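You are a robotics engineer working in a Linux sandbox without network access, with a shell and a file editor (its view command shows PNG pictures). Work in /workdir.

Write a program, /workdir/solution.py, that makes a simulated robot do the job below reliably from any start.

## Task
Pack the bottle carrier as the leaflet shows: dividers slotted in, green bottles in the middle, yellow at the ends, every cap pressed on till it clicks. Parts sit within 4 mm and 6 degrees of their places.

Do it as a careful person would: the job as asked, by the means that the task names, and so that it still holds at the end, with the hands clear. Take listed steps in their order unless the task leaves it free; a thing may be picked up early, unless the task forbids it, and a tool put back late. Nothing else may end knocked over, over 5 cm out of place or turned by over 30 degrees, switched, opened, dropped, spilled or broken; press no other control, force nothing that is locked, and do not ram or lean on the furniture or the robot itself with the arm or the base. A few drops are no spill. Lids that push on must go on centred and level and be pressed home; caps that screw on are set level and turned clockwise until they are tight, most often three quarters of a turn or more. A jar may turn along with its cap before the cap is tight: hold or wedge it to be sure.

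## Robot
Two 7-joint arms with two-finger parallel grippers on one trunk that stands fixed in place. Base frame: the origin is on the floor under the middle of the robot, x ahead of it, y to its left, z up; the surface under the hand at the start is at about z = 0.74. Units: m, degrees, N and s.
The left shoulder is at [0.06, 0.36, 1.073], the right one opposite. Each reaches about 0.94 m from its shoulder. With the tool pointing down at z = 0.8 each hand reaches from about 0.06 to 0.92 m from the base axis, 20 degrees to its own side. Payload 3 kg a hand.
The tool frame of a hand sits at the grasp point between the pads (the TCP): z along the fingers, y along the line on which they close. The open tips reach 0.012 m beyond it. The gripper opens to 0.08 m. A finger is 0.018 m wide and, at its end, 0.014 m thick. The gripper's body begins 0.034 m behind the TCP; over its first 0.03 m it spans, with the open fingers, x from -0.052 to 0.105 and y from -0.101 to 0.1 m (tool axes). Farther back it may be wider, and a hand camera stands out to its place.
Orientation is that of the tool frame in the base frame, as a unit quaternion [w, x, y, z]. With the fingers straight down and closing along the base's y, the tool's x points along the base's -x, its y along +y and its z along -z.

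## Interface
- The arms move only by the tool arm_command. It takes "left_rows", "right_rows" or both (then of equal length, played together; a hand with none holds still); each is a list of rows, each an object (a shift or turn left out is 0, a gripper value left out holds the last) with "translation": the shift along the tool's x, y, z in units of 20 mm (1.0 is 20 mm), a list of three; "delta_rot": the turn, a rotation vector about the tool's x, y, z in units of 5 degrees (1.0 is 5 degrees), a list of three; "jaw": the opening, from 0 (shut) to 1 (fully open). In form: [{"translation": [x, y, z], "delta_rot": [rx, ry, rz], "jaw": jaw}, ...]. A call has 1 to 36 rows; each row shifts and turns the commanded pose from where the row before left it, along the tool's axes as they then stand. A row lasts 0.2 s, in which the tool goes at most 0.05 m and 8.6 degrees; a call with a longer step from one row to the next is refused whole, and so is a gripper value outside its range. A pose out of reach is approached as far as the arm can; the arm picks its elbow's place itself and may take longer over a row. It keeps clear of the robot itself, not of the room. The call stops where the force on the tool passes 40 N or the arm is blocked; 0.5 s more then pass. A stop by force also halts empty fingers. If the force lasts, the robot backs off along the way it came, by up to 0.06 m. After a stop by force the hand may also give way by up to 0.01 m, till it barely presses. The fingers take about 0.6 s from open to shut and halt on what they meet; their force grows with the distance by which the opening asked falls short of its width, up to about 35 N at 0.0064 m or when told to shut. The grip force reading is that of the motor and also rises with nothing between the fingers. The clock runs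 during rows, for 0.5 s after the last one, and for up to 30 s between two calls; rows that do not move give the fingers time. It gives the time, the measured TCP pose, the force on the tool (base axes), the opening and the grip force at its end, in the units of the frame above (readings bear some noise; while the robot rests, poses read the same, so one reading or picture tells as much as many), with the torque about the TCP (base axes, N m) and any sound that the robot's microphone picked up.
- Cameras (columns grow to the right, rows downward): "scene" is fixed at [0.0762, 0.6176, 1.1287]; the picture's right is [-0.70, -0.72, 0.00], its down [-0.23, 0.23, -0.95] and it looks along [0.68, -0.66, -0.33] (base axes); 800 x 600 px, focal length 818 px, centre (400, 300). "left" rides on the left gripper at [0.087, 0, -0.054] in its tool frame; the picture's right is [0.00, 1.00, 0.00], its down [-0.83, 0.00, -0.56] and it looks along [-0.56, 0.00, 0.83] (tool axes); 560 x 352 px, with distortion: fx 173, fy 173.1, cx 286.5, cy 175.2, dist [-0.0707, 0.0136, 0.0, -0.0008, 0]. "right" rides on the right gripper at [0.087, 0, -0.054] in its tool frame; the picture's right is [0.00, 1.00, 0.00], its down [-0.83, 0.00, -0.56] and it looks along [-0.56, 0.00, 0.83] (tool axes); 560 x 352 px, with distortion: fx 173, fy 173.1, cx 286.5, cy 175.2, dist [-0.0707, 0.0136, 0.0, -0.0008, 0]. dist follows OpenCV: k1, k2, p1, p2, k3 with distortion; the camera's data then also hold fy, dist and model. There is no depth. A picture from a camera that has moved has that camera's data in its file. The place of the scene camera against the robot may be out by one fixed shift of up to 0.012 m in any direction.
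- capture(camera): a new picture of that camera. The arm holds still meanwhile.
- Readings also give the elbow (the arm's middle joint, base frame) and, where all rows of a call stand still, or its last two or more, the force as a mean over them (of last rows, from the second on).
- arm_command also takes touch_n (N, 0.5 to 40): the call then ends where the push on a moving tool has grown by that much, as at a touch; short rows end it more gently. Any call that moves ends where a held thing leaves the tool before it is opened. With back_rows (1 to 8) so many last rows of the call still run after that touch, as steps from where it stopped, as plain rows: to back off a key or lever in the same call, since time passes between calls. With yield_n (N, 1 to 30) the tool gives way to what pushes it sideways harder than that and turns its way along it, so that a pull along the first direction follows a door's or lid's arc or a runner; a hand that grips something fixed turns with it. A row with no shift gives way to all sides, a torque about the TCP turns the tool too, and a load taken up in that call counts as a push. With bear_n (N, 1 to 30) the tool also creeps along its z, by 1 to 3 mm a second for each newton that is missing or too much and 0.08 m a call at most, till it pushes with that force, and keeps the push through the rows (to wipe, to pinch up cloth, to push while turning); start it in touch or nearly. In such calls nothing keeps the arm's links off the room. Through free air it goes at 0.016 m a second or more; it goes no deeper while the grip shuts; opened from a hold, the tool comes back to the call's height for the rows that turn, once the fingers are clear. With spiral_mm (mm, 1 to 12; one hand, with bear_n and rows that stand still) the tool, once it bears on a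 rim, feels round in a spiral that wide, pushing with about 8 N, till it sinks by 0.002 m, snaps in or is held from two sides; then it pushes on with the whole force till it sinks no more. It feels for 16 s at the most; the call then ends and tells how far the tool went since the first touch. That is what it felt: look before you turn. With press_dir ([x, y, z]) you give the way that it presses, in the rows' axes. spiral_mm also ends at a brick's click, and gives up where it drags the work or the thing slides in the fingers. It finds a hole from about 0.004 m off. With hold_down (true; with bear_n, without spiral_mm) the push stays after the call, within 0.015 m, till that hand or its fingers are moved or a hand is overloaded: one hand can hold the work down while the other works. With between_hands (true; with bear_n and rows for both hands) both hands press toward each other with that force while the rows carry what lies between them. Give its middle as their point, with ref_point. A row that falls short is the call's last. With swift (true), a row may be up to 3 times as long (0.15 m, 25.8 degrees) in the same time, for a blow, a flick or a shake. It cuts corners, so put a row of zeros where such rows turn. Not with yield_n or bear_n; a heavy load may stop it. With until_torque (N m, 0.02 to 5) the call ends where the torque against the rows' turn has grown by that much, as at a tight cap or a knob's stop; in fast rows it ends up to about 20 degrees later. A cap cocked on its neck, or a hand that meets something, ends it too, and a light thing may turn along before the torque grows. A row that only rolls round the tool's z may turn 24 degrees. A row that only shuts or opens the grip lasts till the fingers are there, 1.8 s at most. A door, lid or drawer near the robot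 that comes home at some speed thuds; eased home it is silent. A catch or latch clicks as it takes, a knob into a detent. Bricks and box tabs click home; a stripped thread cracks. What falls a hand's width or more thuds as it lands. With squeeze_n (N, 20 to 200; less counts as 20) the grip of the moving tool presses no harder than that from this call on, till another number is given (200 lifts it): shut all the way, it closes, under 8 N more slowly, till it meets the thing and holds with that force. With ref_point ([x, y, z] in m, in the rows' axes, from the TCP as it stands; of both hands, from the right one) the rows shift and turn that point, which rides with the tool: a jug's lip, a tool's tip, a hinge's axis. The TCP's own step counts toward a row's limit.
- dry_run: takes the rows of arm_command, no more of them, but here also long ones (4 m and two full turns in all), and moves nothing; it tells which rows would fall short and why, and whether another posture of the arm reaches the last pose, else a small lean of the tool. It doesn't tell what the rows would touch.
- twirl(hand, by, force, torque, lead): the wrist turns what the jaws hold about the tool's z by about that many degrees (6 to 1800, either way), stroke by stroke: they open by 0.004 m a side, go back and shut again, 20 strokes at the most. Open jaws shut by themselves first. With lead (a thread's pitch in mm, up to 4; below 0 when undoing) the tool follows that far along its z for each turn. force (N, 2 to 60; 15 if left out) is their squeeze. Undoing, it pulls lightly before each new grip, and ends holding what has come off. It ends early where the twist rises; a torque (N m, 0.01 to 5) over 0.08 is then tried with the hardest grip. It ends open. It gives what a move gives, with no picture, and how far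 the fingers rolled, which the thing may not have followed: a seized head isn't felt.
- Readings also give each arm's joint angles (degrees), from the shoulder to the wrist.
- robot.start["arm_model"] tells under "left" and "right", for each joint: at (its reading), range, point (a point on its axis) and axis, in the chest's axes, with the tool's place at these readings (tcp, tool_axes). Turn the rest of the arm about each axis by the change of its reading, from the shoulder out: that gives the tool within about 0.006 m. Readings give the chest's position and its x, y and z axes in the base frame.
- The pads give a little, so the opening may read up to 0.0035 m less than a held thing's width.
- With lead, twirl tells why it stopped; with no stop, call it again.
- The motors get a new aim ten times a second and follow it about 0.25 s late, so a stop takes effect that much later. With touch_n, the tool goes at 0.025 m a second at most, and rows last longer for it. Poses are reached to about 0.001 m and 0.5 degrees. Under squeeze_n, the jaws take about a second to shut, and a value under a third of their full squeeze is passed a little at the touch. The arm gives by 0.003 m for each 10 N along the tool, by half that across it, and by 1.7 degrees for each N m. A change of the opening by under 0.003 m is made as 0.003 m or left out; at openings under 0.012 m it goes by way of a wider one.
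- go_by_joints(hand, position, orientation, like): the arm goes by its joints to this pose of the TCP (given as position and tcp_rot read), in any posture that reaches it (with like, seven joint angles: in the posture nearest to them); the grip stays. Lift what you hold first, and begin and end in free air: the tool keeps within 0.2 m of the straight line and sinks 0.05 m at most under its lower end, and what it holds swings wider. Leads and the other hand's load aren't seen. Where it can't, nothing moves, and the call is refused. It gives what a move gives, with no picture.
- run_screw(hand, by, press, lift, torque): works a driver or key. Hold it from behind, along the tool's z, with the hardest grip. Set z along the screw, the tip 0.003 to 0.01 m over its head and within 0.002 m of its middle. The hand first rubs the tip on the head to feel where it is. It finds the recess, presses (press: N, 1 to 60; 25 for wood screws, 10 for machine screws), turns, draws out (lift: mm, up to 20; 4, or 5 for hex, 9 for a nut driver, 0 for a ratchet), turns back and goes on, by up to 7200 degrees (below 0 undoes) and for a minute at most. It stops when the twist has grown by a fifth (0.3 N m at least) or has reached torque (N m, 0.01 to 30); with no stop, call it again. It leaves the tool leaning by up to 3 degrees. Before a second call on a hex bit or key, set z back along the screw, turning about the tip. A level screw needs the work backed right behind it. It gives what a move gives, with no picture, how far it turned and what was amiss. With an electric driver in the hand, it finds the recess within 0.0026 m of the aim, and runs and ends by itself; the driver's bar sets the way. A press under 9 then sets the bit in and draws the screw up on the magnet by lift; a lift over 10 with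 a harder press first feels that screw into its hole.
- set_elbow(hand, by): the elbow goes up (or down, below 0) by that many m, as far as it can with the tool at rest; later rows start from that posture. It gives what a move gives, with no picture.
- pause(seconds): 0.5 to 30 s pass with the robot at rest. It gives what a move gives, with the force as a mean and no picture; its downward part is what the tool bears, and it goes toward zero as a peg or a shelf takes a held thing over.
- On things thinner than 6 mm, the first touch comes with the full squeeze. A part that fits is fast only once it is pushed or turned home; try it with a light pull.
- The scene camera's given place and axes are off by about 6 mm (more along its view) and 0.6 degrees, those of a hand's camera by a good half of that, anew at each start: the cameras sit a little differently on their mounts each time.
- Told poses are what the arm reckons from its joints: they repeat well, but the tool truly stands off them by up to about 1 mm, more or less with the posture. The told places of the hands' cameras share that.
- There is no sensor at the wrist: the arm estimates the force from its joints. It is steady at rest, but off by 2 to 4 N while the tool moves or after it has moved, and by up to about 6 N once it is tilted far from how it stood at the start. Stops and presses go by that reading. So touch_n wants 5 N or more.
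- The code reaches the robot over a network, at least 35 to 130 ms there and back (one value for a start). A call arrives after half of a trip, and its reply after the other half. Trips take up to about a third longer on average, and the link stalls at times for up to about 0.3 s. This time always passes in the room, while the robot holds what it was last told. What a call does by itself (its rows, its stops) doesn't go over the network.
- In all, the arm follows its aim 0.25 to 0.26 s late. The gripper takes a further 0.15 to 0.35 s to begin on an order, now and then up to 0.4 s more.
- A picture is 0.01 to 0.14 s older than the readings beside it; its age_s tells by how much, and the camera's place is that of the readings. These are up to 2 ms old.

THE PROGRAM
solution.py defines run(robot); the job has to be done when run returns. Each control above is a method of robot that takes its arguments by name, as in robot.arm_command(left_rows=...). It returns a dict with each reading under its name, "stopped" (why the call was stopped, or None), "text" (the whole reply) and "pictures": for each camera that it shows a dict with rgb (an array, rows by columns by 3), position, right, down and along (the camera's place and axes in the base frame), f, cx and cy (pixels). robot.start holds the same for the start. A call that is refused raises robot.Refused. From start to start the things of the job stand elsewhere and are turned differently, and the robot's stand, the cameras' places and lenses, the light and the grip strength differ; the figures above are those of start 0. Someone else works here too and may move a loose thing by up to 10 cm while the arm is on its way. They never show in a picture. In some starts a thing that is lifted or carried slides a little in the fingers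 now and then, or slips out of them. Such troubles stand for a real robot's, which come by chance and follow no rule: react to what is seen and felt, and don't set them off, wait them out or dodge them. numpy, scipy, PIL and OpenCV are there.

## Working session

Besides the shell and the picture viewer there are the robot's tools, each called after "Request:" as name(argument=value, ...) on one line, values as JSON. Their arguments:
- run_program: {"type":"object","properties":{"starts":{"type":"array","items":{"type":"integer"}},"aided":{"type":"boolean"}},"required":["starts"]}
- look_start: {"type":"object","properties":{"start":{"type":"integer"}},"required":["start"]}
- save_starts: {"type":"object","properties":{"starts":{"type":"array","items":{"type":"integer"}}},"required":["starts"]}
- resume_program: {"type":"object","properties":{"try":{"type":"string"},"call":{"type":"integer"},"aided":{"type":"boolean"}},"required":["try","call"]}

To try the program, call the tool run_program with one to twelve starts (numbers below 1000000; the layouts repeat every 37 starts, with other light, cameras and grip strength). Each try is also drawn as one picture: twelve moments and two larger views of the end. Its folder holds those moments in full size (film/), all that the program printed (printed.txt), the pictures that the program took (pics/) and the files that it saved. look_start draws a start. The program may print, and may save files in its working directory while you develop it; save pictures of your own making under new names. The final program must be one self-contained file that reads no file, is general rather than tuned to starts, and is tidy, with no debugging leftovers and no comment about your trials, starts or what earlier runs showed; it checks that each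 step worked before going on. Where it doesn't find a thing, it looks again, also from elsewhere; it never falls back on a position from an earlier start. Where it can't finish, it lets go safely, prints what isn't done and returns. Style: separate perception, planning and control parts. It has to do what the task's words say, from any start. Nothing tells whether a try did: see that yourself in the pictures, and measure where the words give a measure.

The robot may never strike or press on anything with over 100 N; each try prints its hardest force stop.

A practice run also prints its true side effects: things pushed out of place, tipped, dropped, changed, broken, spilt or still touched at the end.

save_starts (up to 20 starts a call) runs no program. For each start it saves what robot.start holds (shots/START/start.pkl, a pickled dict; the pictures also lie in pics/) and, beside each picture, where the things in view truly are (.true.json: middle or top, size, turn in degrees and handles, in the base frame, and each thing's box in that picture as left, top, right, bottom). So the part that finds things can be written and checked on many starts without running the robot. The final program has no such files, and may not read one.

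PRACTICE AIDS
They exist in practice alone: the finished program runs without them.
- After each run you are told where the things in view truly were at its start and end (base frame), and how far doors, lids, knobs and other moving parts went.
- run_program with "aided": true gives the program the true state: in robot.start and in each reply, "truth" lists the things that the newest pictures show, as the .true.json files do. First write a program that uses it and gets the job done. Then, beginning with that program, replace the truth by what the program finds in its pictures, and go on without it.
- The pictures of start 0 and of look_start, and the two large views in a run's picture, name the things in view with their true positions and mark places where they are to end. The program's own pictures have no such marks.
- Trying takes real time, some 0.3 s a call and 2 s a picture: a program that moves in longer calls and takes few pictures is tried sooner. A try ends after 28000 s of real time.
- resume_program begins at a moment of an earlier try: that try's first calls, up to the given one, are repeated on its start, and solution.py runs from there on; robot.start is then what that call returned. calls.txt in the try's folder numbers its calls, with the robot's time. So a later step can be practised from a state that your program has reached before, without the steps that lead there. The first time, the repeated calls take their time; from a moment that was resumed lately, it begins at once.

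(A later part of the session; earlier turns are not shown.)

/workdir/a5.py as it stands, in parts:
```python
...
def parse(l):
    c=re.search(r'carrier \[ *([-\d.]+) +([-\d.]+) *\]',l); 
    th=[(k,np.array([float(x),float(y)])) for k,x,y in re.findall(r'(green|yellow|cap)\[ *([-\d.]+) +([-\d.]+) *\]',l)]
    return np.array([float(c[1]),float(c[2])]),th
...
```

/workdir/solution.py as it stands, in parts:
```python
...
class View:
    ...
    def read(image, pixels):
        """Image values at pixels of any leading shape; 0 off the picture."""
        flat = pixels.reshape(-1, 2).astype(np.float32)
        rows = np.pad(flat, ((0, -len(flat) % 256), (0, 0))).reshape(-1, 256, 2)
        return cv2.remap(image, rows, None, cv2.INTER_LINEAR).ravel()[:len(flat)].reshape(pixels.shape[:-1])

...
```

View /workdir/tmp/end055a.png

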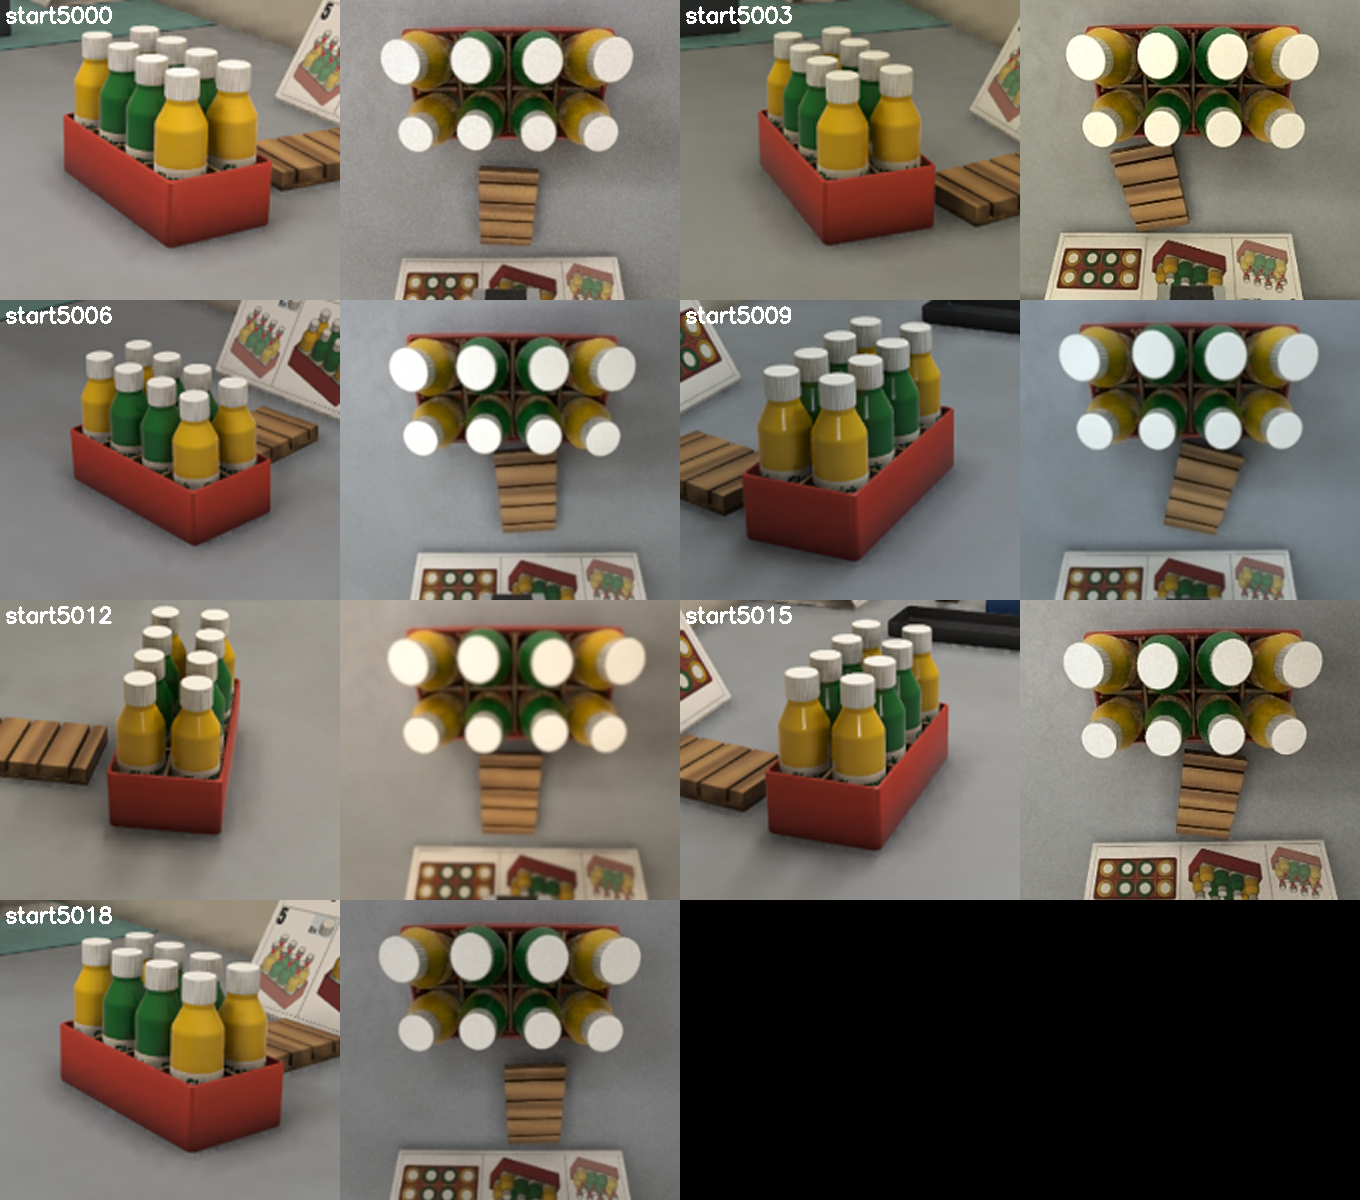

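View /workdir/tmp/end055b.png

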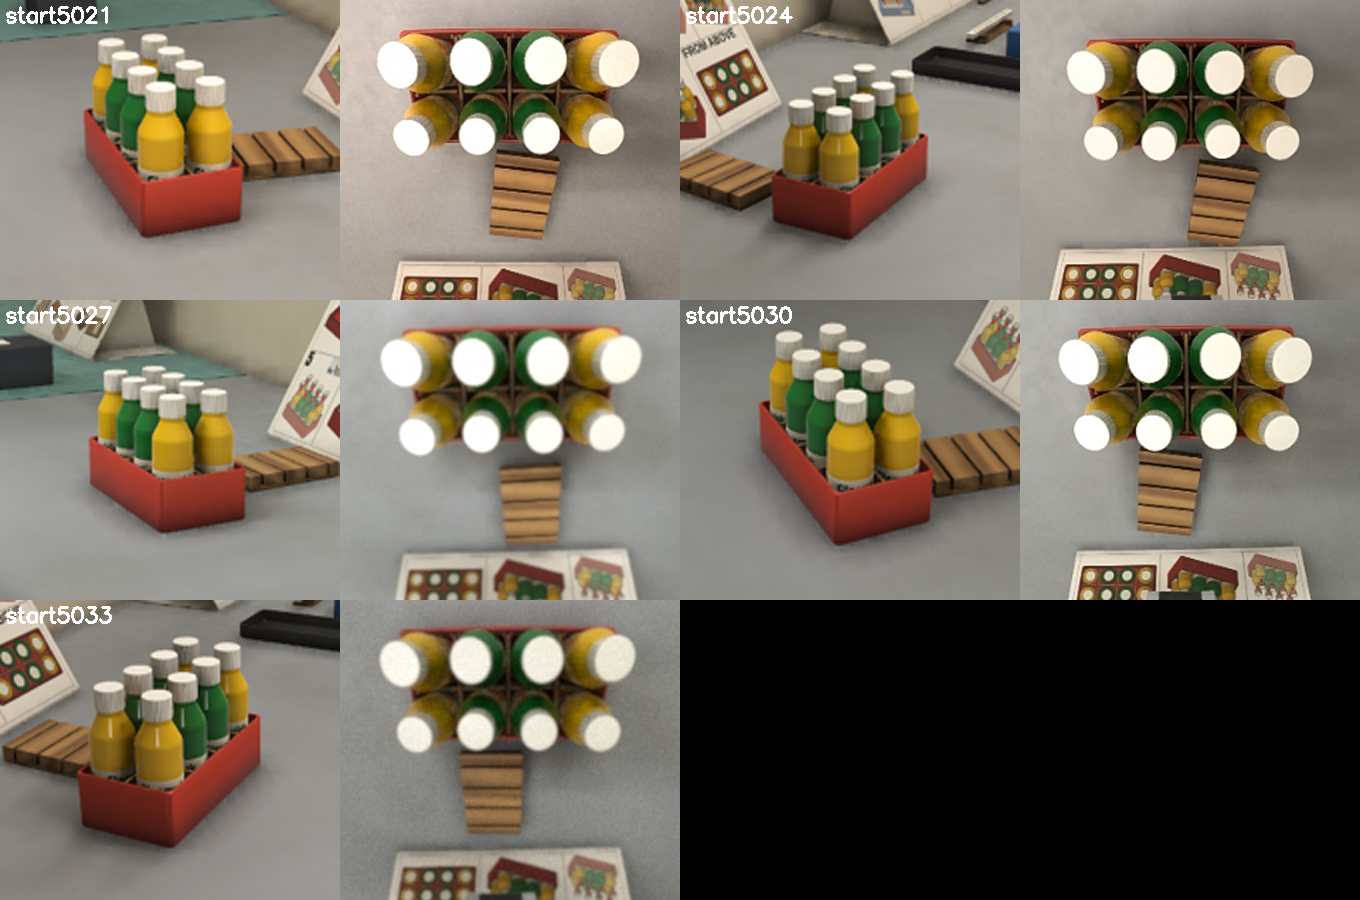

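```bash
cd /workdir && md5sum solution.py && wc -l solution.py && python3 -c "import ast;ast.parse(open('solution.py').read());print('parses')" && grep -nE "open\(|pickle|truth|imwrite|np\.load|np\.save" solution.py; ls -d runs/055_* ; for d in runs/055_*; do echo "== $d"; cat $d/printed.txt | tail -n 12; done
```

```text
51e74210b023a87f80c338402aaf3176  solution.py
2048 solution.py
parses
runs/055_start5000
runs/055_start5003
runs/055_start5006
runs/055_start5009
runs/055_start5012
runs/055_start5015
runs/055_start5018
runs/055_start5021
runs/055_start5024
runs/055_start5027
runs/055_start5030
runs/055_start5033
== runs/055_start5000
Looking again: the cap slipped out of the left hand.
The carrier is packed.
== runs/055_start5003
The carrier is packed.
== runs/055_start5006
Looking again: the cap is not where it was.
Looking again: a part cannot be gripped where it is.
The carrier is packed.
== runs/055_start5009
Looking again: the cap slipped out of the left hand.
Looking again: the green bottle slipped out of the right hand.
Looking again: the cap slipped out of the left hand.
Looking again: the cap slipped out of the right hand.
Looking again: the cap is not where it was.
Looking again: the cap is not where it was.
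The carrier is packed.
== runs/055_start5012
The carrier is packed.
== runs/055_start5015
The carrier is packed.
== runs/055_start5018
Looking again: the yellow bottle slipped out of the right hand.
Looking again: the cap slipped out of the right hand.
Looking again: the cap is not where it was.
Looking again: the cap slipped out of the right hand.
The carrier is packed.
== runs/055_start5021
Looking again: the cap slipped out of the left hand.
Looking again: the cap is not where it was.
The carrier is packed.
== runs/055_start5024
The carrier is packed.
== runs/055_start5027
Looking again: the yellow bottle slipped out of the right hand.
The carrier is packed.
== runs/055_start5030
Looking again: the yellow bottle slipped out of the left hand.
The carrier is packed.
== runs/055_start5033
The carrier is packed.
```

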